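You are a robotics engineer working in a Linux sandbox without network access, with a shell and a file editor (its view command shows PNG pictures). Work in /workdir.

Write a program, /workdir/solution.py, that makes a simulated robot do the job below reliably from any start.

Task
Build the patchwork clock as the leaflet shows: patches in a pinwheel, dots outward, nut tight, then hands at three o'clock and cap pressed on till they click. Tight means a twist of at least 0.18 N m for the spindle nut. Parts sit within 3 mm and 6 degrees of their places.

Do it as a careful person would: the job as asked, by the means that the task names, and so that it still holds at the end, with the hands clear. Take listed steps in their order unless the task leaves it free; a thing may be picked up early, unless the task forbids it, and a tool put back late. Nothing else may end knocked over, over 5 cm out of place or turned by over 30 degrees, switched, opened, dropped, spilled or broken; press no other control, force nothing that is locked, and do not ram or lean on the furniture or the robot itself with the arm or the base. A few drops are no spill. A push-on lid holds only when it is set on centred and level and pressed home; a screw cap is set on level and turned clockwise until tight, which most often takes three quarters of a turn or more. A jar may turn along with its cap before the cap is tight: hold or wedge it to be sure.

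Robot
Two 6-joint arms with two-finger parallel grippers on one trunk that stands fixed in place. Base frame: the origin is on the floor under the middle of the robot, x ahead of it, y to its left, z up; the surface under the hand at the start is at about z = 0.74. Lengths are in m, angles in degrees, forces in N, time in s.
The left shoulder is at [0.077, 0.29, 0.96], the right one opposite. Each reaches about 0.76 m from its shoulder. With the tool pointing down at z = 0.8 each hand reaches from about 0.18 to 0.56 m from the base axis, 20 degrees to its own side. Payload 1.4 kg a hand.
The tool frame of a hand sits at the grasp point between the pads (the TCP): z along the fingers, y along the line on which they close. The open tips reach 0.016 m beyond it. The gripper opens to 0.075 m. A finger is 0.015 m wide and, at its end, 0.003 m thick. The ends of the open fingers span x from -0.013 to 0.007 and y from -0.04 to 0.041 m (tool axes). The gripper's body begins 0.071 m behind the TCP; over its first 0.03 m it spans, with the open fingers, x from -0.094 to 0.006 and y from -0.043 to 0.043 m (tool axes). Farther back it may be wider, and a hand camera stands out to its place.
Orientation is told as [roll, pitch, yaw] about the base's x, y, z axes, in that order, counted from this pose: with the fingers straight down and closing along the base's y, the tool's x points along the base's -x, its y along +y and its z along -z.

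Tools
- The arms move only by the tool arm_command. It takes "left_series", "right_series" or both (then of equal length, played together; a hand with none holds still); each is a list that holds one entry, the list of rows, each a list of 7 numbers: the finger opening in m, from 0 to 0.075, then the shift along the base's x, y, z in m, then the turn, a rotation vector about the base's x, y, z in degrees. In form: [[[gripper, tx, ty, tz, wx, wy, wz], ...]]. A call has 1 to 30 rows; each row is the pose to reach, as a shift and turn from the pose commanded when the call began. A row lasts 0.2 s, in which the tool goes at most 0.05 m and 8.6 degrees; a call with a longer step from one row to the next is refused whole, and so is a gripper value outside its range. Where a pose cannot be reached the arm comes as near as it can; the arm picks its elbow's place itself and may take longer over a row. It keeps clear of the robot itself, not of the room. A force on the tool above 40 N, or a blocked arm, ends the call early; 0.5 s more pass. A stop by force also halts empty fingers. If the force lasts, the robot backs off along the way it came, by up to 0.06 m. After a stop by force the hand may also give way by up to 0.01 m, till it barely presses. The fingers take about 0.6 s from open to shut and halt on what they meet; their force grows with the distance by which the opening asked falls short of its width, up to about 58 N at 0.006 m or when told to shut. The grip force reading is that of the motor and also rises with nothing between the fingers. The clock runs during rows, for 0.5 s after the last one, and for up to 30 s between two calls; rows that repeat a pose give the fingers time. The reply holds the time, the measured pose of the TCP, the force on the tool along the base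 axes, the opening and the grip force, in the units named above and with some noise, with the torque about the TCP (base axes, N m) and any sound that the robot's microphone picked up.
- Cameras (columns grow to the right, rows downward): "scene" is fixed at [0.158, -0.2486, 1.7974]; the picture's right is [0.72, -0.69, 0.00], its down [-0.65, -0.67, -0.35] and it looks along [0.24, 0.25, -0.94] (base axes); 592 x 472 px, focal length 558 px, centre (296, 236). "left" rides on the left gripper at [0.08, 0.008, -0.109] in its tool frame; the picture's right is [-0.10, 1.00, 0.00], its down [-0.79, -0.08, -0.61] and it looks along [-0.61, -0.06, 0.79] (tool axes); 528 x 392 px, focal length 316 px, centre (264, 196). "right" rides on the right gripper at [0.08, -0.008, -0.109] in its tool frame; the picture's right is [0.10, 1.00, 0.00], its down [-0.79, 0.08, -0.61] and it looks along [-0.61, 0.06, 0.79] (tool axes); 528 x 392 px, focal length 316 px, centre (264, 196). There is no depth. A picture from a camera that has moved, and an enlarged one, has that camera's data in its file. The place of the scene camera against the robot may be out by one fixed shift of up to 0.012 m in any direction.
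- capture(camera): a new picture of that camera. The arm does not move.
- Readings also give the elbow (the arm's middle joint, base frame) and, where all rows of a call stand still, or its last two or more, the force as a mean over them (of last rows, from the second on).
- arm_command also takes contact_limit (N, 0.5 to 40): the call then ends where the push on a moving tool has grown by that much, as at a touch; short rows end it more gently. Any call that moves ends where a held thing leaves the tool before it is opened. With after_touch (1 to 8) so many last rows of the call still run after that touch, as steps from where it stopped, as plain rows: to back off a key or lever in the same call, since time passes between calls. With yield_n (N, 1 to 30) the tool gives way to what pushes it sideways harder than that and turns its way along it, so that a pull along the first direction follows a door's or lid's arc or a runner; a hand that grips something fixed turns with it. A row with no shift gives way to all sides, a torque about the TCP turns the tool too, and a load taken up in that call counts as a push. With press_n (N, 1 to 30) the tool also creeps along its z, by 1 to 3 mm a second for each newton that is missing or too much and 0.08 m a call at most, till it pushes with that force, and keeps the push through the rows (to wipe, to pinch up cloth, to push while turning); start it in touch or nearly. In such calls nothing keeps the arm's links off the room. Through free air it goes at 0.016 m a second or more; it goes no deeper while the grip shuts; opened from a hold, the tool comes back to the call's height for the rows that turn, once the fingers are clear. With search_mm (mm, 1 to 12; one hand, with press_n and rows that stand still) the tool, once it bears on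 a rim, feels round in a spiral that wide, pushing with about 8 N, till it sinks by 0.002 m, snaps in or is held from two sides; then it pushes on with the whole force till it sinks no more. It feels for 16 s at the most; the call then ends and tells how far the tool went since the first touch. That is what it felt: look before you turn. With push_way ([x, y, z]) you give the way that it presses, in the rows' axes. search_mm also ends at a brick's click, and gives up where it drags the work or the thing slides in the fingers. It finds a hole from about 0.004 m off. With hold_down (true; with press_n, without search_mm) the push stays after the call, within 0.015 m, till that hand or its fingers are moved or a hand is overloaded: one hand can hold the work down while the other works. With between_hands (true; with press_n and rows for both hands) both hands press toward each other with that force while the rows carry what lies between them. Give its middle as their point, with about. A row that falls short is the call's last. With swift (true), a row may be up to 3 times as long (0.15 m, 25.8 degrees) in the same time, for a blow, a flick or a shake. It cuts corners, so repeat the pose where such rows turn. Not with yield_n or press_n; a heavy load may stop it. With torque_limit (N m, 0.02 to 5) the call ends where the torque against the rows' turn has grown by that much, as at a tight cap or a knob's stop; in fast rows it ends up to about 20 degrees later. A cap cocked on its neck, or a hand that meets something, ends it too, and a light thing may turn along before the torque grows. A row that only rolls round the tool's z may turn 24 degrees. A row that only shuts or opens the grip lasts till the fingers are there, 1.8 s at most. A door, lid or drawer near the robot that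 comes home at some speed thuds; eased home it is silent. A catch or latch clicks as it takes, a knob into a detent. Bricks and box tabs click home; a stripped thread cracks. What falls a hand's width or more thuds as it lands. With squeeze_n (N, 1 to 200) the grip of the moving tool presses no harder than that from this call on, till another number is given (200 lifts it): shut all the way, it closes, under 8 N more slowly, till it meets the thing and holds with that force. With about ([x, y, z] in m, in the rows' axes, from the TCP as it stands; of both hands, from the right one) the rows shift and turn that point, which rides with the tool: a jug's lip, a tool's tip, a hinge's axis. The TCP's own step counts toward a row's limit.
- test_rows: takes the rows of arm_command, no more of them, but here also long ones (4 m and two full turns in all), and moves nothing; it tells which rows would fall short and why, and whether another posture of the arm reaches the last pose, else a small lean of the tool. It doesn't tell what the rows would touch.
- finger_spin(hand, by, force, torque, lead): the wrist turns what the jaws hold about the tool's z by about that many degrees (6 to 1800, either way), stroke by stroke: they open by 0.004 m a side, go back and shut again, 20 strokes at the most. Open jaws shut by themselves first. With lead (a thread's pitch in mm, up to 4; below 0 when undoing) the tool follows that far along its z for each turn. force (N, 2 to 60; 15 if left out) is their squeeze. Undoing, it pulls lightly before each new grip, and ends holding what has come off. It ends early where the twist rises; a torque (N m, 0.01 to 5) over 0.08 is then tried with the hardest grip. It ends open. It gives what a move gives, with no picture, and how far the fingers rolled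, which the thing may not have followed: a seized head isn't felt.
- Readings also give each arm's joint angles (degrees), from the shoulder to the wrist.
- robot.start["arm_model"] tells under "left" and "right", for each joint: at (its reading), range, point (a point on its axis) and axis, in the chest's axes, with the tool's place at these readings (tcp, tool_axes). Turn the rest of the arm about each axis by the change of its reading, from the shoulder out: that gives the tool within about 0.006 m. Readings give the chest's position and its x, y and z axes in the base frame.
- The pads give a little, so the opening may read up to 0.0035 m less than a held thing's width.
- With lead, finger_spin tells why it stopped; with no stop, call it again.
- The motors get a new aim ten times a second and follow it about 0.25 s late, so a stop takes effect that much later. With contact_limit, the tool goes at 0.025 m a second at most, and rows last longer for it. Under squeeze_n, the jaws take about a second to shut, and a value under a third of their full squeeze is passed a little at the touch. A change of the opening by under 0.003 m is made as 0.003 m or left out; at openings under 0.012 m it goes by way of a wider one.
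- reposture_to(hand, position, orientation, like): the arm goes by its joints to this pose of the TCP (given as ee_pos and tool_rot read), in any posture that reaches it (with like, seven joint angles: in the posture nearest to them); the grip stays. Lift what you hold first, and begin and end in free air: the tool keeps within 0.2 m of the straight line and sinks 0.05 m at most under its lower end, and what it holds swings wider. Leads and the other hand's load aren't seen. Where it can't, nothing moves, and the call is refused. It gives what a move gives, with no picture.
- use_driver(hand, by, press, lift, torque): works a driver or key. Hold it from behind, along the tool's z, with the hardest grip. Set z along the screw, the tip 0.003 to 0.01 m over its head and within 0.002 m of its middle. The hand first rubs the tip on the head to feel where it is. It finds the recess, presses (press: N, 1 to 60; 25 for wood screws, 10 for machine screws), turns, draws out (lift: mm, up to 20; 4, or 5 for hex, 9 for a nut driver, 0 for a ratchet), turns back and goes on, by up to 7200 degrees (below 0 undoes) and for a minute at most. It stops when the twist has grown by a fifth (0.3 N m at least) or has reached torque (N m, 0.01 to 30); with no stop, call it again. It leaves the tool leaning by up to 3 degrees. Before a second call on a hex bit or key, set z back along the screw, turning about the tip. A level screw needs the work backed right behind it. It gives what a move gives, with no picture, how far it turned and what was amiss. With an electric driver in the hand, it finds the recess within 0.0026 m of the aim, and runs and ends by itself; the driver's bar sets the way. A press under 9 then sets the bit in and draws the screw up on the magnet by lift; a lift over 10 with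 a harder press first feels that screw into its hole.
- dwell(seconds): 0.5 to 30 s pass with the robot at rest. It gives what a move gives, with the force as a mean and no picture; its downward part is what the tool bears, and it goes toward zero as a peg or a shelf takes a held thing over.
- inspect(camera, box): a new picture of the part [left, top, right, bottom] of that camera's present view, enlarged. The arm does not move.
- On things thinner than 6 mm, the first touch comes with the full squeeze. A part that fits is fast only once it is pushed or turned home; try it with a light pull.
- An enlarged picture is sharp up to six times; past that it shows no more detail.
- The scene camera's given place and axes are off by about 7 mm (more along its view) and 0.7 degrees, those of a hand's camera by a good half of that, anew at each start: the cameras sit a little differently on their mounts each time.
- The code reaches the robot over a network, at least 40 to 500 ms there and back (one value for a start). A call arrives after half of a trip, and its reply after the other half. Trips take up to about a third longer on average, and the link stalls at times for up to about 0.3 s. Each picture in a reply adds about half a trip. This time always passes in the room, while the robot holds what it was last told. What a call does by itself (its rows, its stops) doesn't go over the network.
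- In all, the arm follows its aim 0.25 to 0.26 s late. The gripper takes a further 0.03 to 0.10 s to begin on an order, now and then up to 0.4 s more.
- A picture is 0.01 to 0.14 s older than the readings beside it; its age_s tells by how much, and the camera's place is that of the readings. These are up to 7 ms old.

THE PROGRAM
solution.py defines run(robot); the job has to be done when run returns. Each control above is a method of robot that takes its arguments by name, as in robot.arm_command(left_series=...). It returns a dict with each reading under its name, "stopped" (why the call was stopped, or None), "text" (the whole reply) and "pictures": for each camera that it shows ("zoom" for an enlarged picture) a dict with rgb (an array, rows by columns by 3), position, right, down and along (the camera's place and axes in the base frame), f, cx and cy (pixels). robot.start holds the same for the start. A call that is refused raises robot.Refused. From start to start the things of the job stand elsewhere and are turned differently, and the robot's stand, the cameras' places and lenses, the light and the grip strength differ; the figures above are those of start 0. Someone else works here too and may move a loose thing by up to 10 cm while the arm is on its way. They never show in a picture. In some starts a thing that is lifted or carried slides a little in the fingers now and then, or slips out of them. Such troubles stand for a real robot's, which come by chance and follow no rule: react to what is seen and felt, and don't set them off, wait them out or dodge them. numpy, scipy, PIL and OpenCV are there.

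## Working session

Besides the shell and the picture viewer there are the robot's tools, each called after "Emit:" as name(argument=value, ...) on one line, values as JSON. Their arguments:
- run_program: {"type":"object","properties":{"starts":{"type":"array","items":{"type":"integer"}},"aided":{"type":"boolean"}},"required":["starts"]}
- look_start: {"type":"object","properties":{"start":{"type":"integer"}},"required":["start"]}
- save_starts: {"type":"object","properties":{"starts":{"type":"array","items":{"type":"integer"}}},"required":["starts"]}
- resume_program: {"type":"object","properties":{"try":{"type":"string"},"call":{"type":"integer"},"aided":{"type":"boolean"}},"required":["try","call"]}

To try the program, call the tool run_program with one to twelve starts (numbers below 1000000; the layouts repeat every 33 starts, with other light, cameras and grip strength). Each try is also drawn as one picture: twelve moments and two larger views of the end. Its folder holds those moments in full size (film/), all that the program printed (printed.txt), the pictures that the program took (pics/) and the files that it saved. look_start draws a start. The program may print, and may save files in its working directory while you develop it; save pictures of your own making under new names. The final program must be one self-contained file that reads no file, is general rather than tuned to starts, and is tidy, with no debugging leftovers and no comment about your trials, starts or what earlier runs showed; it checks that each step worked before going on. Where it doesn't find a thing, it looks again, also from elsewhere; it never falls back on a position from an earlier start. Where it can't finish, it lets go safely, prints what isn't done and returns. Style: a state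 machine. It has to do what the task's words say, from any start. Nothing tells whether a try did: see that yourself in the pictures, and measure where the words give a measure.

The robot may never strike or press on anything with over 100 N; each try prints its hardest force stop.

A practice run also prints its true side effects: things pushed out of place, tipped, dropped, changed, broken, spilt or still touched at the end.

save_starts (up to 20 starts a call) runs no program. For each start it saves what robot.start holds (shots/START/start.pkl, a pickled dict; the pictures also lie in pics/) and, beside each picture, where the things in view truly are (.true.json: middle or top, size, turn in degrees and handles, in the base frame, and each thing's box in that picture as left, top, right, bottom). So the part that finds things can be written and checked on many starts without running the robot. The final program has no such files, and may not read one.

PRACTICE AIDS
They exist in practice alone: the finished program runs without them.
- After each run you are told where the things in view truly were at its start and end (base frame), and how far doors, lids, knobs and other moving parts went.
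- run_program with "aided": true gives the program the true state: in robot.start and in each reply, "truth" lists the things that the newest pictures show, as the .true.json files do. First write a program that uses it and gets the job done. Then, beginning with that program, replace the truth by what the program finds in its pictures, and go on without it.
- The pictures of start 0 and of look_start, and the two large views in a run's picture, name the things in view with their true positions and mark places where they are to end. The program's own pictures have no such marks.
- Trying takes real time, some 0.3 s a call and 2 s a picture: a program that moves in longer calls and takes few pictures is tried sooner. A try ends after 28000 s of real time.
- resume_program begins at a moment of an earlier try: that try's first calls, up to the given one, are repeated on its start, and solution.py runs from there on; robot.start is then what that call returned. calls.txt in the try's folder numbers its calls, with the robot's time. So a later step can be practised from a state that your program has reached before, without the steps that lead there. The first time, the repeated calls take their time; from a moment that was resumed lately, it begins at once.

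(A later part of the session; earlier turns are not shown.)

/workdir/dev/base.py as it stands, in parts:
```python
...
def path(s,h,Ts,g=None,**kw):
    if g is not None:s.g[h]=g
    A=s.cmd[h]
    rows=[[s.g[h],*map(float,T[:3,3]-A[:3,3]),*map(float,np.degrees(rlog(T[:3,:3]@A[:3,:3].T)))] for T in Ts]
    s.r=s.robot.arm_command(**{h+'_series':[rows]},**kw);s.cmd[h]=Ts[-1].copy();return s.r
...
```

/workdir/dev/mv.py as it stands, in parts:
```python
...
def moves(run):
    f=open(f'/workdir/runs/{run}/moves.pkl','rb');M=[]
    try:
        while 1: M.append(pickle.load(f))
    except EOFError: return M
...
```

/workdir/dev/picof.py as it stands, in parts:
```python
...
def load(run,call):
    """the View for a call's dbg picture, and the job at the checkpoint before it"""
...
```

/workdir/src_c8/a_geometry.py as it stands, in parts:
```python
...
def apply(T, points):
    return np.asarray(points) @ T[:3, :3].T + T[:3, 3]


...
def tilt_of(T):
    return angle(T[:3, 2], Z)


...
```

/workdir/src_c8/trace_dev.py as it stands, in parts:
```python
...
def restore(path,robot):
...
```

View /workdir/dev/m1.png

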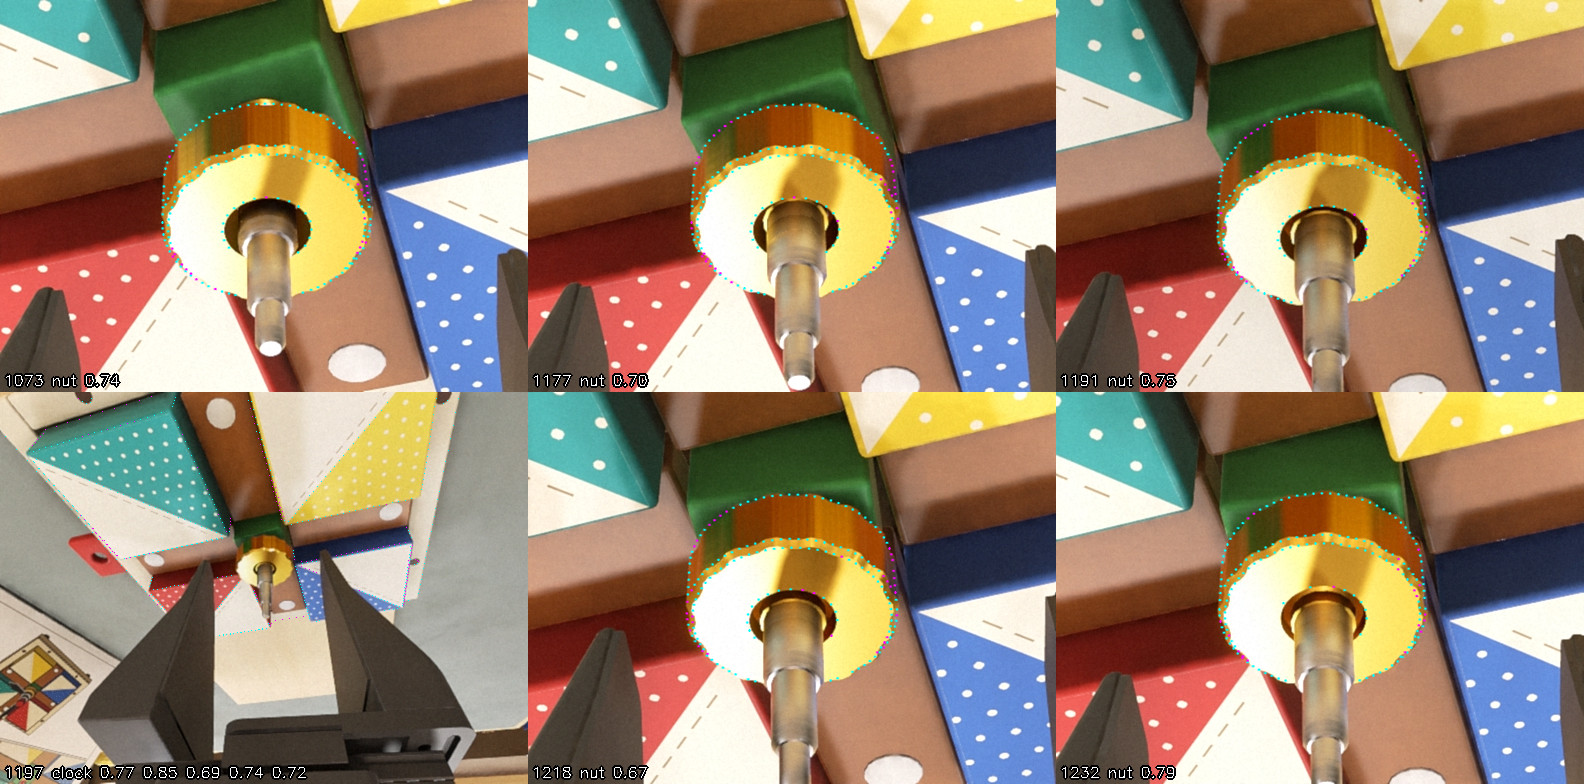

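```bash
cd /workdir; cat src/f_plan.py
```

```text
from e_world import *  #DEV


# ---------------------------------------------------------------- planning

HOVER = 32.0
STROKE_HOVER = 16.0
RELAY_COST = 3.0
PITCHES = (-42, -30, -20, -10, 0, 6, 12, 18, 24, 30, 36, 42)
HUB_FACET = 22.5  # a hand's hub rolls in the fingers unless it is gripped at a multiple of this angle
TRUNK_FRONT, TRUNK_TOP = 165.0, 960.0
FINGER_Z, FINGER_REAR, FINGER_THICKNESS = np.array(FINGER_SECTIONS)[::-1].T


def gripper_corners(opening):
    half = [(x, opening / 2 + y, z) for z, rear, thick in FINGER_SECTIONS
            for x in (rear, FINGER_FRONT) for y in (0, thick)]
    half = np.array(half + [(6, 48, -57), (-94, 48, -57), (99, 32, -94), (113, 32, -114)])
    return np.r_[half, half * (1, -1, 1)]


def clearance(T, narrowest, widest, points):
    """How far the gripper stays from some points while its fingers move between two openings."""
    x, y, z = apply(inv(T), points).T
    y = np.abs(y)
    finger = np.max([x - FINGER_FRONT, 0.75 * (np.interp(z, FINGER_Z, FINGER_REAR) - x), narrowest / 2 - y,
                     y - widest / 2 - np.interp(z, FINGER_Z, FINGER_THICKNESS), z - FINGER_Z[-1]], axis=0)
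    palm = np.max([np.abs(x + 44) - 53, y - 51, z + 54], axis=0)
    camera = np.max([np.abs(x - 56) - 60, y - 36, z + 88], axis=0)
    return np.min([finger, palm, camera], initial=50)


OUTER_CORNERS = gripper_corners(50)


def strain(arm, T, fine=False):
    """The cost of a tool pose for its nearness to the joints' limits and the trunk; fine work needs a bent elbow."""
    q = arm.joints_for(T)
    if q is None or T[1, 3] * arm.side < -230:
        return math.inf
    cost = 2.5 * np.exp(-np.minimum(q - LOWEST, HIGHEST - q) / (5, 5, 8, 4, 5, 5)).sum()
    cost += fine * 1.8 * math.exp((38 - q[2]) / 9)
    if T[0, 3] < 380:
        corners = apply(forward(arm.side, q), OUTER_CORNERS)
        gap = np.maximum(corners[:, 0] - TRUNK_FRONT, corners[:, 2] - TRUNK_TOP).min()
        cost += 4 * math.exp(-gap / 10) if gap > -10 else math.inf
    return cost


def grasp_pose(part, azimuth, pitch, along=0.0):
    """The tool in the part's frame; the azimuth is the way that the camera faces."""
    R = ry(-pitch) @ DOWN
    lowest = min((R @ (x, 0, FINGER_Z[-1]))[2] for x in (FINGER_FRONT, FINGER_REAR[-1]))
    pad = R @ (0.5 + max(pitch, 0) / 12, 0, 12)
    return pose(rz(azimuth)) @ pose(R, (along - pad[0], 0, part.tips - lowest))


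def width_across(part, grasp):
    return np.ptp(part.body @ grasp[:3, 1])


@dataclass
class Choice:
    """An arm, a pose (its meaning is the planner's), the opening that has room there, and a cost."""
    cost: float = math.inf
    arm: Arm = None
    T: np.ndarray = None
    opening: float = WIDE_OPEN


def cheapest(choices):
    return min([Choice(), *choices], key=lambda choice: choice.cost)


class Planner:
    """Weighs the ways to take one part and to put it somewhere."""

    def __init__(self, bench, arms, part):
        self.bench, self.arms, self.part = bench, arms, part
        self.points = bench.obstacles(part.shape)
        self._near = {}

    def room(self, T, width, rise):
        """The cost of a tool pose and of the way to it for their nearness to things, and the best opening."""
        key = tuple(np.rint(T[:2, 3] / 40))
        if key not in self._near:
            self._near[key] = self.points[norm(self.points[:, :2] - np.multiply(key, 40), axis=1) < 140]
        points, found = self._near[key], []
        corners = apply(T, gripper_corners(width + 10))
        if corners[:, 2].min() < TABLE - 0.5 or self.bench.near_leaflet(corners):
            return math.inf, 0
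        points = points[points[:, 2] > corners[:, 2].min() - 0.5]
        for spare, penalty in ((8, 0), (5, 0.3), (3, 1.0)):
            opening = min(width + 2 * spare, WIDE_OPEN)
            gap = min(clearance(shifted(T, rise * share), width, opening, points) for share in (0, 0.35))
            found.append((penalty + 4 * math.exp(-gap / 1.5) if gap > -1.5 else math.inf, opening))
            if gap > 4:
                break
        return min(found)

    def grasps(self, any_way=False):
        """Grasps with their costs; any_way adds those that are only fit for moving the part about."""
        part = self.part
        step = {"square": 90, "patch": 90, "strip": 90 if any_way else 180, "hand": HUB_FACET}.get(part.kind, 15)
        offsets = (0, -10) if part.kind in ("strip", "patch") and not any_way else (0,)
        for azimuth, pitch, along in itertools.product(np.arange(0, 360, step), PITCHES, offsets):
            over_blade = part.kind == "hand" and abs(wrap(azimuth, 180)) > 30
            grasp = shifted(grasp_pose(part, azimuth, pitch, along), 1.7 * over_blade * Z)
            if any_way:
                yield ((pitch - 6) / 26) ** 2 + 1.5 * over_blade, grasp
            elif not over_blade:
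                yield self.unfitness(grasp) - along / 25, grasp

    def unfitness(self, grasp):
        """The cost of seating a part with a grasp that gives the camera a poor view of it."""
        pitch = math.atan2(-grasp[2, 0], -grasp[2, 2]) / DEG
        askew = abs(math.asin(np.clip(grasp[0, 1], -1, 1))) / DEG
        if askew > {"strip": 50, "hand": 35}.get(self.part.kind, 90):
            return math.inf
        return ((pitch - 6) / 14) ** 2 + self.part.shape.bladed * (askew / (25 if grasp[0, 0] > 0 else 17)) ** 2

    def taking(self, arm, T, grasp):
        """The best way to close on the part at a pose; the choice's pose is the tool's in the part's frame."""
        tool, width, found = T @ grasp, width_across(self.part, grasp), []
        slope = math.asin(tool[2, 1]) / DEG
        pivot = pose(p=apply(tool, 12 * Z))
        for lift, roll in itertools.product((0, 2.5, 5), (0,) if tilt_of(T) < 1 else (0, slope / 2, slope)):
            rolled = pivot @ pose(turn(unit(np.cross(Z, tool[:3, 1])) * roll), lift * Z) @ inv(pivot) @ tool
            rise = way_out(rolled)
            cost = (roll / 12) ** 2 + lift ** 3 / 20 + (angle(rolled[:3, 2], -Z) / 50) ** 2 + strain(arm, rolled, True)
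            if cost < cheapest(found).cost and strain(arm, shifted(rolled, rise)) < math.inf:
                crowding, opening = self.room(rolled, width + 9 * abs(roll) * DEG, rise)
                found.append(Choice(cost + crowding, arm, inv(T) @ rolled, opening))
        return cheapest(found)

    def seating(self, arm, grasp):
        """The best seat for the part when it is held so; the choice's pose is the seat."""
        width, found = width_across(self.part, grasp), []
        for seat in self.bench.free_seats(self.part):
            tool = self.bench.clock @ seat @ grasp
            cost = strain(arm, self.bench.clock @ self.part.above(seat) @ grasp)
            if cost < math.inf:
                found.append((max(cost, strain(arm, tool, True)), seat, tool))
        best = Choice()
        for cost, seat, tool in sorted(found, key=lambda entry: entry[0]):
            if cost + 0.05 < best.cost:
                crowding, opening = self.room(tool, width, 30 * Z)
                best = cheapest([best, Choice(cost + crowding, arm, seat, opening)])
        return best

    @cached_property
    def seatable(self):
        """Each arm and grasp with which the part could be seated, with its cost."""
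        found, known = [], {}
        for arm, (cost, grasp) in itertools.product(self.arms, self.grasps()):
            key = (arm.name, round(grasp[2, 0], 3)) if self.part.symmetry < 360 else len(known)
            if key not in known:
                known[key] = self.seating(arm, grasp).cost
            found.append((cost + known[key], arm, grasp))
        return sorted((entry for entry in found if entry[0] < math.inf), key=lambda entry: entry[0])

    def direct(self, T, limit=math.inf):
        """The best way to take the part from a pose straight to its seat."""
        best = Choice()
        for cost, arm, grasp in self.seatable:
            if cost + 0.1 < min(best.cost, limit):
                choice = self.taking(arm, T, grasp)
                best = cheapest([best, replace(choice, cost=choice.cost + cost + self.shunned(arm, grasp))])
        return best

    def shunned(self, arm, grasp):
        return sum(1.5 for name, failed in self.part.failed_grasps
                   if name == arm.name and norm(step_between(failed, grasp)[3:]) < 20)

    @cached_property
    def free_places(self):
        """Level places with room round them, those that are easiest for both arms first."""
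        cells = np.array(list(itertools.product(range(280, 500, 20), range(-200, 320, 20), [TABLE])), float)
        things = self.points[self.points[:, 2] > TABLE + 6.5]
        gaps = cKDTree(things[:, :2]).query(cells[:, :2])[0] - norm(self.part.shape.corners[:, :2], axis=1).max()
        levels = np.array([self.bench.level(cells, margin) for margin in (-28, 28)])
        cells[:, 2] = levels[0]
        costs = np.hypot(cells[:, 0] - 60, np.abs(cells[:, 1]) + 300) / 40 + 6 * np.exp(-gaps / 20)
        places = []
        for i in np.argsort(costs):
            if gaps[i] > 10 and levels[0, i] == levels[1, i] and not self.bench.over_clock(cells[i]):
                if len(places) < 3 and all(norm(cells[i] - place) > 65 for place in places):
                    places.append(cells[i])
        return places

    @cached_property
    def stages(self):
        """Poses on the table from which the part could go straight to its seat, with the cost of that."""
        poses = [pose(rz(yaw), place - self.part.foot * Z) for place in self.free_places
                 for yaw in range(0, self.part.symmetry or 1, 30)]
        found = [(self.direct(T).cost, T) for T in poses]
        return sorted(((cost, T @ pose(rz(yaw))) for cost, T in found if cost < math.inf
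                       for yaw in range(0, 360, self.part.symmetry or 30)), key=lambda entry: entry[0])

    def staging(self, arm, grasp):
        """The best place to set the part down when it is held so; the choice's pose is the part's."""
        best, lowest = Choice(), apply(grasp, gripper_corners(width_across(self.part, grasp) + 10))[:, 2].min()
        for cost, T in self.stages:
            tool = T @ grasp
            tool[2, 3] += max(0, TABLE + 1 - T[2, 3] - lowest)
            cost += strain(arm, tool)
            if cost + 0.1 < best.cost and strain(arm, shifted(tool, way_out(tool))) < math.inf:
                crowding, opening = self.room(tool, width_across(self.part, grasp), way_out(tool))
                best = cheapest([best, Choice(cost + crowding, arm, T, opening)])
        return best

    def righting(self, arm, grasp):
        """The best way to let go of the part so that it falls toward upright; the choice's pose is the part's."""
        part, width, leans = self.part, width_across(self.part, grasp), []
        load, gripper = apply(inv(grasp), part.shape.corners), gripper_corners(width + 12)
        for pitch, roll in itertools.product(range(-64, 65, 8), range(-56, 57, 8)):
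            R = rx(roll) @ ry(-pitch) @ DOWN
            height = max(-(load @ R[2]).min(), 1 - (gripper @ R[2]).min())
            tilt = tilt_of(part.upright(pose(R) @ inv(grasp)))
            falling = apply(inv(grasp), part.body) if part.shape.bladed and tilt < 70 else load
            leans.append((tilt / 8 + (height + (falling @ R[2]).min()) / 3 + abs(pitch) / 100, R, height))
        best = Choice()
        for cost, R, height in sorted(leans, key=lambda entry: entry[0])[:80]:
            for place, yaw in itertools.product(self.free_places, range(0, 360, 30)) if cost + 0.5 < best.cost else ():
                tool = pose(rz(yaw) @ R, place + height * Z - rz(yaw) @ R @ load.mean(0) * (1, 1, 0))
                effort = strain(arm, tool) + strain(arm, shifted(tool, way_out(tool)))
                if cost + effort < best.cost:
                    crowding, opening = self.room(tool, width, way_out(tool))
                    best = cheapest([best, Choice(cost + effort + crowding, arm, tool @ inv(grasp), opening)])
        return best

    def tumbled_grasp(self):
        """The grasp with which a part that lies on its side or back can be turned farthest toward upright."""
        part, found = self.part, []
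        up = max((sign * axis for axis in (X, Y, Z) for sign in (1, -1)), key=lambda axis: part.T[2, :3] @ axis)
        past_middle = min(np.ptp(part.body @ up) / 2 - 2, 6)
        lying = pose(turn_onto(Z, up), part.hub - up * part.tips)
        for arm, azimuth, pitch in itertools.product(self.arms, range(0, 360, 90), (-42, -25, 0, 15, 30, 42)):
            grasp = lying @ grasp_pose(part, azimuth, pitch)
            by_faces, along_blade = abs(grasp[2, 1]) > 0.5, part.shape.bladed and abs(grasp[0, 1]) > 0.5
            grasp = grasp if by_faces else shifted(grasp, -up * past_middle)
            choice = Choice() if along_blade else self.taking(arm, part.T, grasp)
            if choice.arm:
                poor_view = part.shape.bladed and by_faces and grasp[0, 0] < 0
                choice.cost += self.righting(arm, grasp).cost + self.shunned(arm, grasp) + 1.5 * poor_view
                found.append(choice)
        return cheapest(found)

    def first_grasp(self):
        """The grasp that begins the best way to the seat, straight or by a stage on the table."""
        if tilt_of(self.part.T) > TUMBLED:
            return self.tumbled_grasp()
        if self.bench.threaded(self.part, self.part.T):
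            return self.direct(self.part.T)
        best = self.direct(self.part.T)
        if self.seatable and best.cost > self.seatable[0][0] + RELAY_COST * (1 + self.part.relays):
            takings = []
            for arm, (cost, grasp) in itertools.product(self.arms, self.grasps(True)):
                choice = self.taking(arm, self.part.T, grasp)
                cost += choice.cost + self.shunned(arm, grasp) + RELAY_COST * (1 + self.part.relays)
                takings.append((replace(choice, cost=cost), grasp))
            for choice, grasp in sorted(takings, key=lambda entry: entry[0].cost):
                if self.stages and choice.cost + self.stages[0][0] + 0.2 < best.cost:
                    best = cheapest([best, replace(choice, cost=choice.cost + self.staging(choice.arm, grasp).cost)])
        return best


def longest_stroke(arm, nut, place):
    """The grasp from which an arm turns the nut at a place farthest; the choice's pose is in the room's axes."""
    found = []
    for pitch in (14, 20, 26, 32):
        grasps = [grasp_pose(nut, heading(arm, place) + swing, pitch) for swing in range(-130, 131, 5)]
        angles = [arm.joints_for(shifted(grasp, place + STROKE_HOVER * Z)) for grasp in grasps]
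        usable = [q is not None and (np.minimum(q - LOWEST, HIGHEST - q) > 6).all() for q in angles]
        for end in np.flatnonzero(usable):
            length = len(list(itertools.takewhile(bool, usable[end::-1])))
            cost = pitch / 2 - length + 4 * strain(arm, shifted(grasps[end], place), True)
            found.append(Choice(cost, arm, grasps[end], 50))
    return cheapest(found)


def heading(arm, point):
    return math.atan2(point[1] - 300 * arm.side, point[0] - 60) / DEG


def way_out(tool):
    """The step from a grasp to the pose from which it is approached."""
    return HOVER * unit(Z - 2 * tool[:3, 2])


def viewpoint(arm, target, distance, swing=0.0, roll=0.0, pitch=0.0):
    """Joint angles at which an arm's camera sees a point above its fingertips, leaning out as far as it must."""
    sight = arm.mount[:3, :3] @ unit(np.array([0, -0.25, 1]))
    for ease, lean in itertools.product((1, 0.6, 0), (0, 6, -6, 12, -12, 18, -20, 24, 30, 36)):
        R = rz(heading(arm, target) + ease * swing) @ ry(-pitch - lean) @ rx(ease * roll) @ DOWN
        T = pose(R, target - R @ (arm.mount[:3, 3] + distance * sight))
        T[2, 3] = max(T[2, 3], CLOCK_FLOOR + SPINDLE_TOP + 55)
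        q = arm.joints_for(T)
        if q is not None and T[1, 3] * arm.side > -180 and 200 < T[0, 3] < 570 and strain(arm, T) < 4:
            return q
    return None
```

```bash
cd /workdir/dev; cat > nt.py <<'E'
from picof import *
import sys
d=glob.glob('/workdir/runs/'+sys.argv[1])[0]
for c in sorted(glob.glob(d+'/ck/*.pkl')):
    n,st=os.path.basename(c)[:-4].split('_',1)
    if st in('screw','regrip','tighten','release'):
        job,_=restore(c,None)
        if job.part.kind!='nut' or job.held is None: continue
        a=job.arm;T=inv(job.clock)@a.tool
        tips=apply(T,np.array([(x,s*(a.width/2+y),15.8) for s in(-1,1) for x in(-5,6.5) for y in (0,)]))
        print(n,st,a.name,'tips z',tips[:,2],'tilt',round(180-tilt_of(T),1),'nut',(T@job.held)[:3,3],round(tilt_of(T@job.held),1),'q',a.q,'w',a.width)
E
python3 nt.py 034_start28
```

```text
Traceback (most recent call last):
  File "/workdir/dev/nt.py", line 1, in <module>
    from picof import *
  File "/workdir/dev/picof.py", line 1, in <module>
    from dv import *
  File "/workdir/dev/dv.py", line 5, in <module>
    from c_vision import *
  File "/workdir/src/c_vision.py", line 1, in <module>
    from b_shapes import *  #DEV
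    ^^^^^^^^^^^^^^^^^^^^^^
  File "/workdir/src/b_shapes.py", line 1, in <module>
    from a_geometry import *  #DEV
    ^^^^^^^^^^^^^^^^^^^^^^^^
  File "/workdir/src/a_geometry.py", line 14, in <module>
    from scipy.optimize import least_squares
  File "scipy/linalg/_cythonized_array_utils.pyx", line 11, in init scipy.linalg._cythonized_array_utils
  File "/workdir/dev/nt.py", line 3, in <module>
    d=glob.glob('/workdir/runs/'+sys.argv[1])[0]
      ^^^^
NameError: name 'glob' is not defined. Did you forget to import 'glob'?
```

```bash
cd /workdir/dev; mv nt.py nutt.py; rm -f __pycache__/nt.*; python3 nutt.py 034_start28 2>&1 | tail -40;  python3 nutt.py 034_start20 2>&1 | tail -12
```

```text
1065 screw left tips z [31.28 28.91 31.31 28.94] tilt 11.9 nut [-0.22  0.11 27.44] 0.7 q [-24.63  53.68  63.21  52.93  -0.9   -6.29] w 23.0
1066 regrip left tips z [30.04 27.55 29.76 27.27] tilt 12.5 nut [-0.88  2.29 25.97] 0.9 q [ -25.01   57.49   56.03   72.53  -11.71 -108.7 ] w 23.0
1084 screw left tips z [31.89 29.03 31.94 29.08] tilt 14.4 nut [-1.03 -0.28 26.89] 0.0 q [-24.56  58.2   54.28  73.78  13.92 104.1 ] w 24.299999999999997
1086 regrip left tips z [29.95 27.09 30.13 27.27] tilt 14.4 nut [-0.94  1.73 25.01] 0.4 q [ -24.49   57.25   56.49   71.92  -14.   -106.7 ] w 24.2
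1106 screw left tips z [30.35 27.57 30.35 27.57] tilt 14.0 nut [ 0.56  0.25 25.87] 0.2 q [-24.47  58.23  54.62  73.19  13.51 103.91] w 24.7
1108 regrip left tips z [28.55 25.78 28.76 25.99] tilt 14.0 nut [ 0.23  1.04 24.18] 0.6 q [ -24.54   57.38   56.62   71.53  -13.63 -106.78] w 24.7
1120 screw left tips z [28.85 26.04 28.86 26.05] tilt 14.2 nut [-0.44 -0.34 24.92] 0.2 q [-24.3   58.29  54.78  73.08  13.91 104.1 ] w 23.0
1122 regrip left tips z [27.09 24.13 27.25 24.3 ] tilt 14.9 nut [-1.32 -0.46 23.13] 0.7 q [ -24.27   57.81   56.12   72.02  -14.19 -107.1 ] w 22.9
1134 screw left tips z [29.1  26.27 29.02 26.19] tilt 14.2 nut [-0.25 -0.09 24.87] 0.2 q [-24.38  58.11  55.07  72.85  13.8  104.22] w 24.400000000000002
1136 regrip left tips z [27.11 24.26 27.25 24.4 ] tilt 14.4 nut [-0.43  1.04 22.97] 0.4 q [ -24.35   57.85   56.     72.07  -13.89 -107.1 ] w 24.400000000000002
1154 screw left tips z [28.23 25.39 28.21 25.37] tilt 14.3 nut [-0.09  0.16 23.64] 0.1 q [-24.5   58.42  54.71  73.1   13.8  104.21] w 24.6
1156 regrip left tips z [26.05 23.22 26.35 23.53] tilt 14.2 nut [-0.19  1.48 21.63] 0.7 q [ -24.41   57.34   57.21   70.99  -13.89 -107.01] w 24.6
1168 screw left tips z [28.05 25.17 27.98 25.11] tilt 14.5 nut [-0.11 -0.43 22.53] 0.1 q [-24.43  58.4   54.88  72.78  13.99 104.11] w 23.0
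1170 regrip left tips z [26.23 23.39 26.4  23.56] tilt 14.3 nut [-0.68 -0.07 20.85] 0.7 q [ -24.32   57.83   56.33   71.61  -13.91 -107.11] w 22.9
1182 screw left tips z [25.85 23.02 25.7  22.87] tilt 14.2 nut [-0.58  0.31 20.6 ] 0.0 q [-24.35  57.85  56.4   71.53  13.87 104.09] w 24.400000000000002
1184 regrip left tips z [23.86 20.97 23.84 20.95] tilt 14.6 nut [-2.25 -1.21 18.64] 0.5 q [ -24.44   58.37   55.88   72.    -14.02 -107.  ] w 24.400000000000002
1198 screw left tips z [22.   19.16 22.09 19.25] tilt 14.3 nut [-2.28  2.1  16.88] 0.5 q [-24.49  57.94  57.11  71.29  13.81 104.19] w 24.6
1200 tighten left tips z [21.58 18.51 21.48 18.41] tilt 15.5 nut [ 0.56 -0.9  16.22] 1.3 q [-24.52  51.13  70.62  45.3   -2.61 -10.38] w 24.6
1210 screw left tips z [19.92 16.89 19.73 16.7 ] tilt 15.3 nut [-0.72 -0.4  14.55] 1.1 q [-24.35  51.97  69.3   47.92  -7.81 -30.31] w 24.400000000000002
1211 regrip left tips z [21.   17.94 20.72 17.65] tilt 15.5 nut [-4.55 -2.25 15.56] 1.4 q [ -24.72   59.42   54.64   73.73  -14.4  -109.8 ] w 22.9
1223 screw left tips z [23.61 20.79 23.5  20.68] tilt 14.2 nut [ 0.   -0.14 19.57] 0.2 q [-24.66  57.23  58.1   70.39  13.83 103.8 ] w 24.299999999999997
1225 regrip left tips z [21.52 18.62 21.54 18.65] tilt 14.6 nut [-0.5   0.53 17.5 ] 0.4 q [ -24.59   57.6    57.88   70.68  -14.01 -107.39] w 23.900000000000002
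1245 screw left tips z [23.02 20.11 23.44 20.54] tilt 14.7 nut [-0.41 -0.25 18.26] 0.1 q [-24.66  59.09  54.6   73.41  13.92 104.1 ] w 24.7
1248 tighten left tips z [21.97 18.91 22.41 19.35] tilt 15.5 nut [ 0.74 -1.45 17.12] 0.8 q [-24.38  53.82  64.83  59.22 -14.79 -78.71] w 24.7
1263 regrip left tips z [19.41 16.36 19.55 16.49] tilt 15.4 nut [-1.27 -0.45 14.41] 1.0 q [ -24.27   57.81   57.92   70.92  -14.7  -109.5 ] w 23.0
1291 screw left tips z [24.36 21.63 24.02 21.29] tilt 13.8 nut [-0.58  0.11 18.45] 0.2 q [-24.52  55.89  60.44  68.64  13.5  104.29] w 24.400000000000002
1293 tighten left tips z [24.13 21.44 23.63 20.94] tilt 13.6 nut [ 0.12  1.2  18.17] 0.5 q [-24.3   55.21  61.78  66.97  13.5  101.71] w 24.400000000000002
1294 release left tips z [23.41 20.72 22.7  20.01] tilt 13.6 nut [ 0.55  2.95 17.35] 1.0 q [-24.12  54.5   63.31  65.51  13.6  101.  ] w 24.6
1016 regrip right tips z [25.29 22.41 25.21 22.33] tilt 14.5 nut [-2.58  1.46 20.16] 0.7 q [  34.65   48.89   72.19   61.5   -14.42 -109.12] w 24.5
1032 screw right tips z [25.82 23.07 25.9  23.15] tilt 13.8 nut [-0.15 -0.34 21.67] 0.0 q [ 34.61  48.32  73.01  58.91  12.79 101.49] w 23.099999999999998
1034 regrip right tips z [23.82 20.93 23.77 20.88] tilt 14.6 nut [-2.52 -0.2  19.51] 0.8 q [  34.62   48.82   72.67   60.96  -14.5  -109.21] w 23.099999999999998
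1046 screw right tips z [25.89 23.18 26.03 23.32] tilt 13.6 nut [-0.22 -0.33 21.2 ] 0.1 q [ 34.66  48.4   72.84  59.15  12.5  101.4 ] w 24.5
1048 regrip right tips z [23.54 20.7  23.47 20.62] tilt 14.3 nut [-2.95  0.7  18.66] 0.9 q [  34.66   48.82   72.71   60.89  -14.32 -108.99] w 24.5
1060 screw right tips z [24.46 21.77 24.5  21.81] tilt 13.5 nut [ 0.33  0.44 20.07] 0.1 q [ 34.62  48.4   73.18  58.57  12.49 101.41] w 24.5
1062 regrip right tips z [22.12 19.28 22.09 19.24] tilt 14.3 nut [-2.41  1.33 17.6 ] 0.8 q [  34.6    48.97   72.77   60.6   -14.3  -109.  ] w 24.5
1074 screw right tips z [23.97 21.2  24.04 21.27] tilt 13.9 nut [ 0.33 -0.16 19.23] 0.1 q [ 34.47  48.61  72.91  58.9   12.89 101.61] w 23.099999999999998
1076 regrip right tips z [21.34 18.43 21.41 18.5 ] tilt 14.7 nut [-2.31  1.09 16.5 ] 0.7 q [  34.66   48.94   73.     60.38  -14.7  -109.11] w 23.099999999999998
1088 screw right tips z [23.61 20.82 23.8  21.01] tilt 14.1 nut [ 0.26 -0.19 18.38] 0.1 q [ 34.52  48.93  72.45  59.24  12.92 101.38] w 24.5
1090 tighten right tips z [23.5  20.71 23.51 20.73] tilt 14.0 nut [ 1.06 -0.08 18.18] 0.5 q [34.47 46.7  76.58 49.9  12.48 71.99] w 24.5
1093 release right tips z [22.03 19.31 22.05 19.32] tilt 13.7 nut [ 1.55 -1.54 16.76] 0.6 q [34.39 46.61 77.11 48.71 11.9  68.2 ] w 24.5
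```

```bash
cd /workdir/dev; cat > nuts.py <<'E'
from picof import *
import sys,re
for d in sorted(glob.glob('/workdir/runs/'+sys.argv[1]+'*')):
    H={int(m[1]):float(m[2]) for m in re.finditer(r'\[(\d+)\]   nut [\d.]+ \[.*?\] ([\d.]+)',open(d+'/trace.txt').read())}
    sag=[];low=[];last=None;nt=0
    for c in sorted(glob.glob(d+'/ck/*.pkl')):
        n,st=os.path.basename(c)[:-4].split('_',1);n=int(n)
        if st in('screw','regrip','tighten','release') and H and min(H)-30<n<max(H)+60:
            job,_=restore(c,None)
            if job.part.kind!='nut' or job.held is None: continue
            a=job.arm;T=inv(job.clock)@a.tool
            tips=apply(T,np.array([(x,s*(a.width/2+y),15.8) for s in(-1,1) for x in(-5,6.5) for y in (0,)]))[:,2].min()
            low.append(tips);nt+=st=='tighten'
            if st=='screw' and last=='regrip': sag.append((T@job.held)[2,3]-H[max(k for k in H if k<n)])
            last=st
    print(d[-11:],'sag',np.round(sag,1),'lowest tips',np.round(sorted(low)[:3],1),nt)
E
python3 nuts.py 034; python3 nuts.py 029; python3 - <<'E'
import pickle,numpy as np
np.set_printoptions(precision=2,suppress=True,linewidth=200)
f=open('/workdir/runs/034_start28/moves.pkl','rb')
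while 1:
    try: m=pickle.load(f)
    except EOFError: break
    if 1190<m[0]<1199: print(m[0],m[1],m[3],np.array(m[4]).reshape(-1,6)[-1],m[5],m[8])
E
```

```text
034_start19 sag [ 0.  -0.1 -0.   0.1  0.   0.1  0.  -0.2  0.1  0.   0.2] lowest tips [18.3 19.  19.2] 1
034_start20 sag [-0.1  0.1 -0.   0.  -0.   0.1 -0.2  0.1 -0.1 -0.  -0. ] lowest tips [18.4 19.2 19.3] 1
034_start21 sag [ 0.   0.1 -0.1  0.1  0.   0.2 -0.  -0.1 -0.  -0.1] lowest tips [18.3 19.3 19.4] 1
034_start22 sag [ 0.  -0.1 -0.2  0.2 -0.1 -0.1 -0.  -0.  -0.2  0.1] lowest tips [17.6 18.7 19.1] 1
034_start23 sag [ 0.3 -0.2  0.   0.2  0.1  0.1  0.2 -0.1  0.1 -0.1  0.1] lowest tips [18.  19.  19.1] 1
034_start25 sag [-0.1  0.2  0.2  0.2 -0.  -0.1 -0.2 -0.4  0.   0.  -0.1] lowest tips [18.4 19.5 19.6] 1
034_start26 sag [-0.2 -0.1 -0.3 -0.  -0.1 -0.3  0.  -1.  -0.2  0.4] lowest tips [17.3 18.3 18.9] 1
034_start27 sag [-1.3  0.   0.1  0.7  0.1  0.2 -0.1  0.1  1.3  0.   0.  -0.1] lowest tips [17.7 17.9 18.8] 1
034_start28 sag [-0.1 -0.  -0.1  0.5  0.1 -0.  -1.1 -4.1  0.1 -0.9  0. ] lowest tips [16.4 16.7 17.7] 3
034_start29 sag [ 0.  -0.   0.  -0.7  0.   0.  -0.   0.4 -0.1  0.  -0.1] lowest tips [19.  19.5 19.7] 1
034_start30 sag [ 0.1  0.1  0.1  0.4  0.   0.2  0.1 -0.3  0.1 -0.  -0. ] lowest tips [18.6 18.7 20.3] 1
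034_start31 sag [-0.   0.2  0.  -0.  -2.  -0.1 -0.1  0.1  0.   0.   0.   0.   0.   0.3  0.  -0.  -0. ] lowest tips [18.5 18.9 19.2] 1
/029_start0 sag [-0.   0.1  0.1 -0.  -1.  -0.   0.  -0.1 -0.   0.  -0. ] lowest tips [18.  18.2 18.2] 3
/029_start1 sag [-0.1 -0.   0.1  0.1 -0.1  0.1 -0.  -2.4  0.1 -0.1 -0.2] lowest tips [18.1 18.5 18.6] 1
029_start12 sag [ 0.  -0.1 -0.1 -0.3  0.1 -0.2  0.1  0.   0.1 -0.4] lowest tips [16.  18.8 19. ] 1
029_start14 sag [-0.1 -0.   0.   0.  -0.1  0.1  0.   0.1 -0.   0.1] lowest tips [17.8 19.4 19.8] 1
029_start16 sag [-0.2  0.7  0.3 -0.2 -0.1  0.1 -0.1  0.2 -1.  -0.1  0.1] lowest tips [19.5 19.5 19.7] 1
/029_start2 sag [ 0.1  0.2 -0.1 -0.3 -0.1  0.   0.1  0.1 -0.  -0.  -0. ] lowest tips [17.1 18.9 19. ] 2
/029_start3 sag [ 0.  -0.9  0.1 -0.1 -0.2 -0.1  0.1  0.8  0.2 -0.1] lowest tips [17.2 18.4 18.4] 1
/029_start4 sag [ 0.  -0.   0.   0.   0.1 -0.   0.1 -0.2  0.1 -0. ] lowest tips [19.1 19.2 19.9] 1
/029_start5 sag [ 0.1  0.1  0.1  0.   0.1 -0.2  0.   0.  -0.1  1. ] lowest tips [18.8 19.1 19.1] 1
/029_start6 sag [-0.1  0.1  0.   0.   0.  -0.9  0.   0.1  0.4 -0.   0.1] lowest tips [18.5 19.1 19.2] 1
/029_start7 sag [ 0.2 -0.   0.2  0.  -0.1 -0.1 -0.1  0.1 -0.  -0.   0.1] lowest tips [18.9 19.2 19.4] 3
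/029_start8 sag [ 0.1  0.1 -0.  -0.4  0.1  0.  -0.1 -0.   0.   0. ] lowest tips [19.  19.4 19.5] 2
1192 glide [-24.42  57.03  54.8   73.98  13.38 103.01] [-24.39  58.42  55.29  72.32  13.65 103.76] [-24.47  57.84  55.89  71.73  14.01 104.1 ] [-3.2  1.9 -0.8]
1194 nudge [-24.47  57.84  55.89  71.73  14.01 104.1 ] [ 0.    0.27  0.    0.34 -0.22  0.  ] [-24.58  57.97  55.89  71.92  13.71 104.11] [-2.4  2.2 -0.7]
1196 nudge [-24.58  57.97  55.89  71.92  13.71 104.11] [0.   0.17 0.   0.15 0.1  0.  ] [-24.61  57.87  56.29  71.71  13.81 104.19] [ 3.3 -1.   0.3]
```

```bash
cd /workdir; dev/tr 034_start19 926 943 "" 170 | grep -v STATE; echo; dev/tr 029_start5 942 960 "" 170 | grep -v STATE; echo;  dev/tr 034_start20 898 914 "" 170 | grep -v STATE; grep -n "SPINDLE_STEPS\|THREAD_LEAD" src/*.py | head
```

```text
[927] held 0.75 0.69 [0.17 -0.01 -0.32 0.01 -0.09 -0.] w 24.00
[928] insert [2.19 1.59 -23.64 0.16 -1.84 -0.] gap -13.36 depth 0.00 sight [0.44 -0.41 -0.8]
[928] seat [2.19 1.59 -23.64 0.16 -1.84 -0.] ledge 21.00 gap 2.64 aside 3.67 F [-1.7 -2.2 -0.3]
[930] seat [-1.31 -0.45 -23.09 -0.01 -0.67 0.] ledge 21.00 gap 2.09 aside 0.51 F [-5.8 -3.7 -1.2]
[931] sank 2.09 2 [0.01 1.08 0.05 -0.05 -0.09 -0.03] [-2.24 -1.77 -9.03] [-3.7 -2.8 0.5]
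[933] held 0.74 0.66 [-0.29 -0.08 0.44 0.48 -0.24 -0.05] w 24.00
[934] insert [0.91 1.22 -14.62 1.23 -1.67 -0.] gap -6.38 depth 0.00 sight [0.44 -0.42 -0.79]
[934] seat [0.91 1.22 -14.62 1.23 -1.67 -0.] ledge 10.50 gap 4.12 aside 2.51 F [0. -0.2 -0.5]
[936] seat [0.99 -0.82 -8.64 0.35 -0.93 -0.] ledge 10.50 gap -1.86 aside 1.24 F [5.9 5. -0.2]
[936] TRUE square -2.00 clock -91.00 nut before lower
[936] lower [0.99 -0.82 -8.64 0.35 -0.93 -0.]
[938] sank 1 4 [0.01 0.08 0.1 -0. -0.08 -0.] [-0.51 -0.56 -1.1] [1.7 1.4 7.8]
[940] held 0.76 0.61 [-1.32 0.04 -0.11 -0.46 0.54 0.05] w 23.20
[941] lower [0.01 0.1 -8.87 -0.38 -0.95 -0.]
[942] stroke 1 [33.41 53.39 63.68 65.19 -3.4 -110.7] lag [0.23 -0.06 0.88 -0.41 0.62 -1.49] [7. 4.4 4.4] [-0.25 -0.05 0.08] w 23.20 dp [-1.44 2.58 -0.13]

[943] seat [-0.38 -0.29 -23.19 -0.14 -0.83 -0.] ledge 21.00 gap 2.19 aside 0.85 F [4.7 -2.5 0.]
[944] sank 2.19 2 [0.04 0.76 0.11 -0.02 0.11 -0.01] [-2.04 1.51 -6.32] [1.2 -0.8 3.2]
[946] held 0.76 0.61 [0.39 -0.04 -0.4 -0.01 0.33 0.] w 23.20
[947] insert [1.69 -0.59 -17.61 -0.14 -1.63 0.] gap -3.39 depth 0.00 sight [0.35 0.5 -0.79]
[947] seat [1.69 -0.59 -17.61 -0.14 -1.63 0.] ledge 10.50 gap 7.11 aside 2.85 F [2.8 -1.6 -0.4]
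[949] seat [-0.16 -0.39 -10.07 -0.35 -0.42 -0.] ledge 10.50 gap -0.43 aside 0.44 F [0.2 0.4 -1.4]
[951] held 0.79 0.63 [0.59 0.08 -0.43 0. 0.22 0.] w 23.20
[952] seat [-0.82 0.62 -12.29 -0.08 -0.29 0.] ledge 10.50 gap 1.79 aside 0.40 F [-6.7 2.2 -1.7]
[952] TRUE square -3.00 clock -92.00 nut before insert
[953] sank 1.79 2 [-0.03 0.47 0.1 -0.18 0.11 -0.01] [-0.99 0.49 -4.1] [-1.8 -0.6 3.]
[955] sank 0 5 [0.02 0.2 0.11 -0.14 0.02 0.01] [-0.4 0.43 -2.02] [-5.8 2.1 7.1]
[957] held 0.69 0.62 [-0.19 -0.03 0.24 -0. -0.34 -0.] w 23.20
[958] insert [0.32 -0.31 -9.18 -0.5 -0.44 -0.] gap -1.32 depth 0.00 sight [0.36 0.5 -0.79]
[958] TRUE square -4.00 clock -92.00 nut before screw
[960] stroke 1 [-27.11 46.91 75.78 57.08 -7.29 -106.91] lag [0.34 -0.61 1.83 1.58 1.3 -1.2] [7.2 -4.7 3.] [-0.22 0.02 0.08] w 23.20 dp [-0.32 1.3 -0.59]

[899] seat [-0.98 0.5 -20.88 0.63 -1. 0.] ledge 21.00 gap -0.12 aside 0.92 F [-2. -0.8 -0.6]
[901] held 0.76 0.72 [-0.03 -0.03 0.02 0.17 0.17 -0.02] w 24.50
[902] seat [-0.86 0.4 -20.88 0.6 -1.22 -0.] ledge 21.00 gap -0.12 aside 0.77 F [-1. -1.5 -0.9]
[903] sank 1 2 [0.01 0.47 0.11 -0.08 -0.08 -0.01] [-1.24 -0.87 -4.03] [0.8 0.7 1.9]
[905] held 0.73 0.67 [0.02 -0.01 0.03 0.11 0.23 -0.01] w 24.50
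[906] insert [0.28 0.93 -17.89 0.89 -1.85 -0.] gap -3.11 depth 0.00 sight [0.47 -0.38 -0.79]
[906] seat [0.28 0.93 -17.89 0.89 -1.85 -0.] ledge 10.50 gap 7.39 aside 1.91 F [0.5 0.6 0.1]
[908] seat [-0.13 0.2 -8.7 0.39 -0.31 0.] ledge 10.50 gap -1.80 aside 0.65 F [2.9 2. -1.3]
[908] TRUE square 3.00 clock -90.00 nut before lower
[908] lower [-0.13 0.2 -8.7 0.39 -0.31 0.]
[910] sank 1 4 [0.02 0.14 -0.03 -0.05 -0. 0.01] [-0.06 0.15 -0.95] [-0.3 0.1 5.1]
[912] held 0.78 0.66 [0.05 -0.02 -0.17 0. 1.03 0.01] w 24.50
[913] lower [-0.08 0.13 -8.83 -0.32 -1.01 -0.]
[914] stroke 1 [31.54 45.24 77.87 56.21 -7.08 -106.11] lag [0.29 -0.12 1.51 1.39 0.4 -0.83] [6.4 4. 3.] [-0.08 -0.08 0.08] w 24.50 dp [-2.13 1.34 -0.12]
src/b_shapes.py:12:THREAD_LEAD = 1.5
src/b_shapes.py:13:SPINDLE_STEPS = [(SPINDLE_TOP, 1.6), (49.0, 2.6), (39.0, 3.6), (28.5, 5.0)]  # top and radius of each step
src/d_arm.py:179:            q = self.joints_for(pose(rz(-turned), point - Z * THREAD_LEAD * turned / 360) @ tool)
src/e_world.py:24:        self.ledges = [(top - seats[0][2, 3], hole - radius) for top, radius in SPINDLE_STEPS
```

```bash
cd /workdir; for r in runs/034_* runs/029_*; do n=$(grep -m1 "stroke 1 \|stroke stopped 1 " $r/trace.txt | sed 's/^\[\([0-9]*\)\].*/\1/'); echo $r $(grep "ledge 10.50\|insert \[" $r/trace.txt | awk -F'[][]' -v n=$n '$2>n-25 && $2<=n {print "["$4"]"}' | sed 's/  */ /g' | awk '{gsub(/[][]/,""); printf "(%s %s %s) ", $1,$2,$3}') ; done | cut -c1-260
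```

```text
runs/034_start19 (2.19 1.59 -23.64) (0.91 1.22 -14.62) (0.91 1.22 -14.62) (0.99 -0.82 -8.64)
runs/034_start20 (0.28 0.93 -17.89) (0.28 0.93 -17.89) (-0.13 0.2 -8.7)
runs/034_start21 (2.35 1.97 -29.93) (1.16 1.23 -15.52) (1.16 1.23 -15.52) (-1. 0.16 -15.55) (-0.63 -0.55 -15.57) (-0.03 -0.09 -9.12) (0. -0.01 -9.27)
runs/034_start22 (0.78 0.44 -29.63) (0.77 1.66 -15.91) (0.77 1.66 -15.91) (-1.61 -0.79 -16.28) (-1.16 -0.71 -16.17) (-0.63 -0.89 -13.58) (0.11 -0.1 -9.5) (0.17 0.16 -9.63)
runs/034_start23 (-0.02 0.22 -18.05) (-0.02 0.22 -18.05) (-1.71 -0. -12.41) (-0.63 -0.21 -12.53) (-0.32 0.44 -8.58)
runs/034_start25 (0.91 -0.17 -15.75) (0.91 -0.17 -15.75) (0.07 0.44 -15.62) (-0.5 0.46 -15.67) (-1.41 1.08 -15.25) (-0.98 0.77 -15.27) (0.08 -0.03 -10.75) (0.27 0.25 -8.8)
runs/034_start26 (0.99 0.59 -17.35) (0.99 0.59 -17.35) (1.2 -0.66 -15.59) (0.19 -0.38 -15.02) (0.1 -0.33 -15.02) (1.66 1.24 -16.25) (-1.31 -0.84 -16.29) (-0.37 0. -11.08) (0.26 -0.11 -8.83)
runs/034_start27 (0.71 0.53 -18.11) (0.71 0.53 -18.11) (-0.19 0.01 -18.34) (-2.01 0.36 -13.05) (-0.94 -0.56 -12.88) (-0.39 -0.09 -9.06)
runs/034_start28 (-0.02 0.39 -34.02) (1.11 -0.52 -16.78) (1.11 -0.52 -16.78) (1.39 -0.81 -8.88)
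runs/034_start29 (-0.61 -0.89 -17.04) (-0.61 -0.89 -17.04) (1.59 0.32 -17.11) (0.85 0.73 -17.09) (1.32 1.54 -13.61) (0.01 0.13 -13.55) (0.16 0.22 -13.38) (0.45 0.56 -13.4) (0.01 0.3 -8.78)
runs/034_start30 (-1.83 -1.19 -30.06) (-1.01 -0.78 -15.56) (-1.01 -0.78 -15.56) (-0.25 -0.04 -15.9) (0.35 0.02 -16.08) (0.95 0.63 -13.47) (0.38 0.42 -8.97)
runs/034_start31 (1.05 0.97 -15.56) (1.05 0.97 -15.56) (0.98 0.96 -15.55) (0.2 -0.15 -16.01) (0.18 -0.13 -15.99) (-0.93 -0.75 -16.19) (-1.06 -0.84 -12.63) (-0.34 -0.17 -12.32) (-0.12 0.07 -9.3)
runs/029_start0 (1.95 1.62 -30.62) (-0.05 1.69 -15.95) (-0.36 0.01 -16.21) (0.93 0.84 -12.27) (-0.64 -0.81 -12.83) (-0.18 -0.16 -9.14)
runs/029_start1 (1.55 0.99 -12.93) (1.55 0.99 -12.93) (-0.01 0.47 -8.66)
runs/029_start12 (1.07 1.25 -12.9) (1.07 1.25 -12.9) (-0.7 -1.58 -17.52) (-1.08 -1.31 -13.1) (-1.34 -1.05 -17.06) (-0.54 -0.45 -11.98) (-0.08 -0.08 -9.02)
runs/029_start14 (1.12 0.47 -13.17) (1.12 0.47 -13.17) (0.16 -0.15 -13.32) (-1.15 -0.8 -13.51) (0.29 0.1 -11.12) (-1.01 -0.85 -11.34) (0.21 0.26 -11.13) (0.22 0.26 -11.13) (0.01 -0.28 -9.18)
runs/029_start16
runs/029_start2 (1.56 1.48 -29.51) (0.49 1.72 -18.) (-1.76 -1.03 -18.44) (-0.22 -0.58 -12.14) (-0.24 0.01 -9.23)
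runs/029_start3 (1.23 2.11 -29.25) (-0.56 1.66 -18.32) (-0.84 -0.01 -18.59) (0.36 0.24 -8.94) (-0.42 -0.34 -9.07)
runs/029_start4 (1.13 -0.2 -15.99) (1.13 -0.2 -15.99) (-1.02 -0.06 -15.88) (0.07 -0.09 -10.65) (-0.02 -0.4 -8.67)
runs/029_start5 (1.89 -2.07 -30.8) (1.69 -0.59 -17.61) (1.69 -0.59 -17.61) (-0.16 -0.39 -10.07) (-0.82 0.62 -12.29) (0.32 -0.31 -9.18)
runs/029_start6 (2.57 2.17 -30.52) (0.92 1.25 -13.3) (0.62 0.43 -13.46) (-0.07 -0.07 -13.72) (-1.39 -1.25 -14.17) (-0.5 -0.47 -13.87) (0.1 0.06 -10.77) (0.03 -0.02 -9.31)
runs/029_start7 (1.26 1.04 -16.77) (1.26 1.04 -16.77) (-0.79 -0.79 -17.49) (-0.58 -0.35 -12.73) (-0.61 -0.34 -8.91)
runs/029_start8 (1.5 -0.63 -15.41) (1.5 -0.63 -15.41) (-1.49 0.91 -16.05) (-0.03 0.07 -10.68) (-0.35 -0.01 -9.03)
```

```bash
cd /workdir/dev; cat > mv.py <<'E'
import pickle,numpy as np,sys,glob
np.set_printoptions(precision=2,suppress=True,linewidth=200)
def moves(d):
    f=open(d+'/moves.pkl','rb')
    while 1:
        try: yield pickle.load(f)
        except EOFError: break
if __name__=='__main__':
  for m in moves(glob.glob('/workdir/runs/'+sys.argv[1])[0]):
    if int(sys.argv[2])<=m[0]<=int(sys.argv[3]):
        want=np.array(m[4]).reshape(-1,6)[-1]-(m[3] if m[1]=='glide' else 0)
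        print(m[0],m[1],'want',want,'got',m[5]-m[3],'q2',round(m[3][2]),m[7],m[6][:,1:3].ravel())
E
python3 mv.py 034_start19 925 937; python3 mv.py 034_start28 1042 1060;python3 mv.py 034_start20 895 908;python3 mv.py 029_start5 940 952
```

```text
929 nudge want [ 0.21  0.    0.   -0.8  -0.51 -0.18] got [ 0.13 -0.   -0.01 -0.9  -0.58 -0.3 ] q2 54 True [2.6  1.3  3.34 1.5 ]
935 glide want [ 0.03 -1.9   3.52 -3.39  0.07 -0.02] got [-0.06 -1.01  3.16 -3.34  0.29 -0.22] q2 54 True [1.43 0.79 1.6  1.02]
937 nudge want [ 0.    0.57  0.   -0.35 -0.    0.  ] got [-0.05  0.04  0.04 -0.07  0.01  0.01] q2 57 False [2.6  1.3  3.34 1.5 ]
1043 glide want [-0.23 -0.43  3.42 -3.89  0.25  0.18] got [-0.08 -0.17  3.81 -4.01  0.43  0.5 ] q2 57 True [1.42 0.95 1.8  1.42]
1045 nudge want [ 0.    0.    0.   -0.5  -0.76  0.  ] got [ 0.16 -0.    0.01 -0.59 -0.83  0.01] q2 61 True [2.54 1.3  3.32 1.5 ]
1051 nudge want [-0.17  1.07  0.   -0.86  0.56  0.04] got [-0.19  1.06  0.11 -0.92  0.45  0.12] q2 61 True [2.54 1.3  3.32 1.5 ]
1053 nudge want [ 0.    0.29  0.   -0.13 -0.26  0.  ] got [ 0.06  0.35 -0.13  0.09 -0.38 -0.02] q2 61 True [2.55 1.3  3.32 1.5 ]
1059 glide want [-0.35 -1.34  2.52 -2.67  0.95  0.17] got [-0.19 -0.47  2.68 -3.04  0.71  0.58] q2 61 True [1.42 0.85 1.8  1.42]
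896 nudge want [ 0.11  0.26  0.    0.01 -0.22 -0.06] got [ 0.05  0.02  0.01  0.   -0.2  -0.01] q2 71 True [2.61 1.3  2.6  1.5 ]
898 nudge want [ 0.11  0.26  0.    0.02 -0.16 -0.06] got [ 0.08  0.43  0.02 -0.   -0.18 -0.01] q2 71 True [2.75 1.3  2.6  1.5 ]
900 nudge want [ 0.   -0.2   0.    0.01  0.27  0.  ] got [-0.05 -0.   -0.01 -0.02  0.17  0.01] q2 71 False [2.65 1.3  2.6  1.5 ]
907 glide want [ 0.15 -1.83  3.2  -3.34 -0.17 -0.14] got [ 0.21 -0.73  3.18 -3.9  -0.29 -0.6 ] q2 71 True [1.34 0.81 1.19 1.44]
940 nudge want [ 0.    0.    0.   -0.76 -0.39  0.  ] got [ 0.02  0.01 -0.01 -0.62 -0.3   0.09] q2 66 True [2.77 1.32 3.16 1.5 ]
942 nudge want [ 0.    0.87  0.   -0.68 -0.12  0.  ] got [ 0.05  0.88  0.2  -0.69 -0.1  -0.08] q2 66 True [2.77 1.32 3.16 1.5 ]
948 glide want [-0.16 -1.13  1.95 -2.34  0.41  0.16] got [-0.14 -0.09  1.7  -2.51  0.5   0.69] q2 66 True [1.66 0.98 1.74 1.36]
950 nudge want [ 0.   -0.24  0.    0.02 -0.13  0.  ] got [ 0.13 -0.1  -0.12  0.07 -0.02  0.01] q2 68 False [2.76 1.32 3.16 1.5 ]
```

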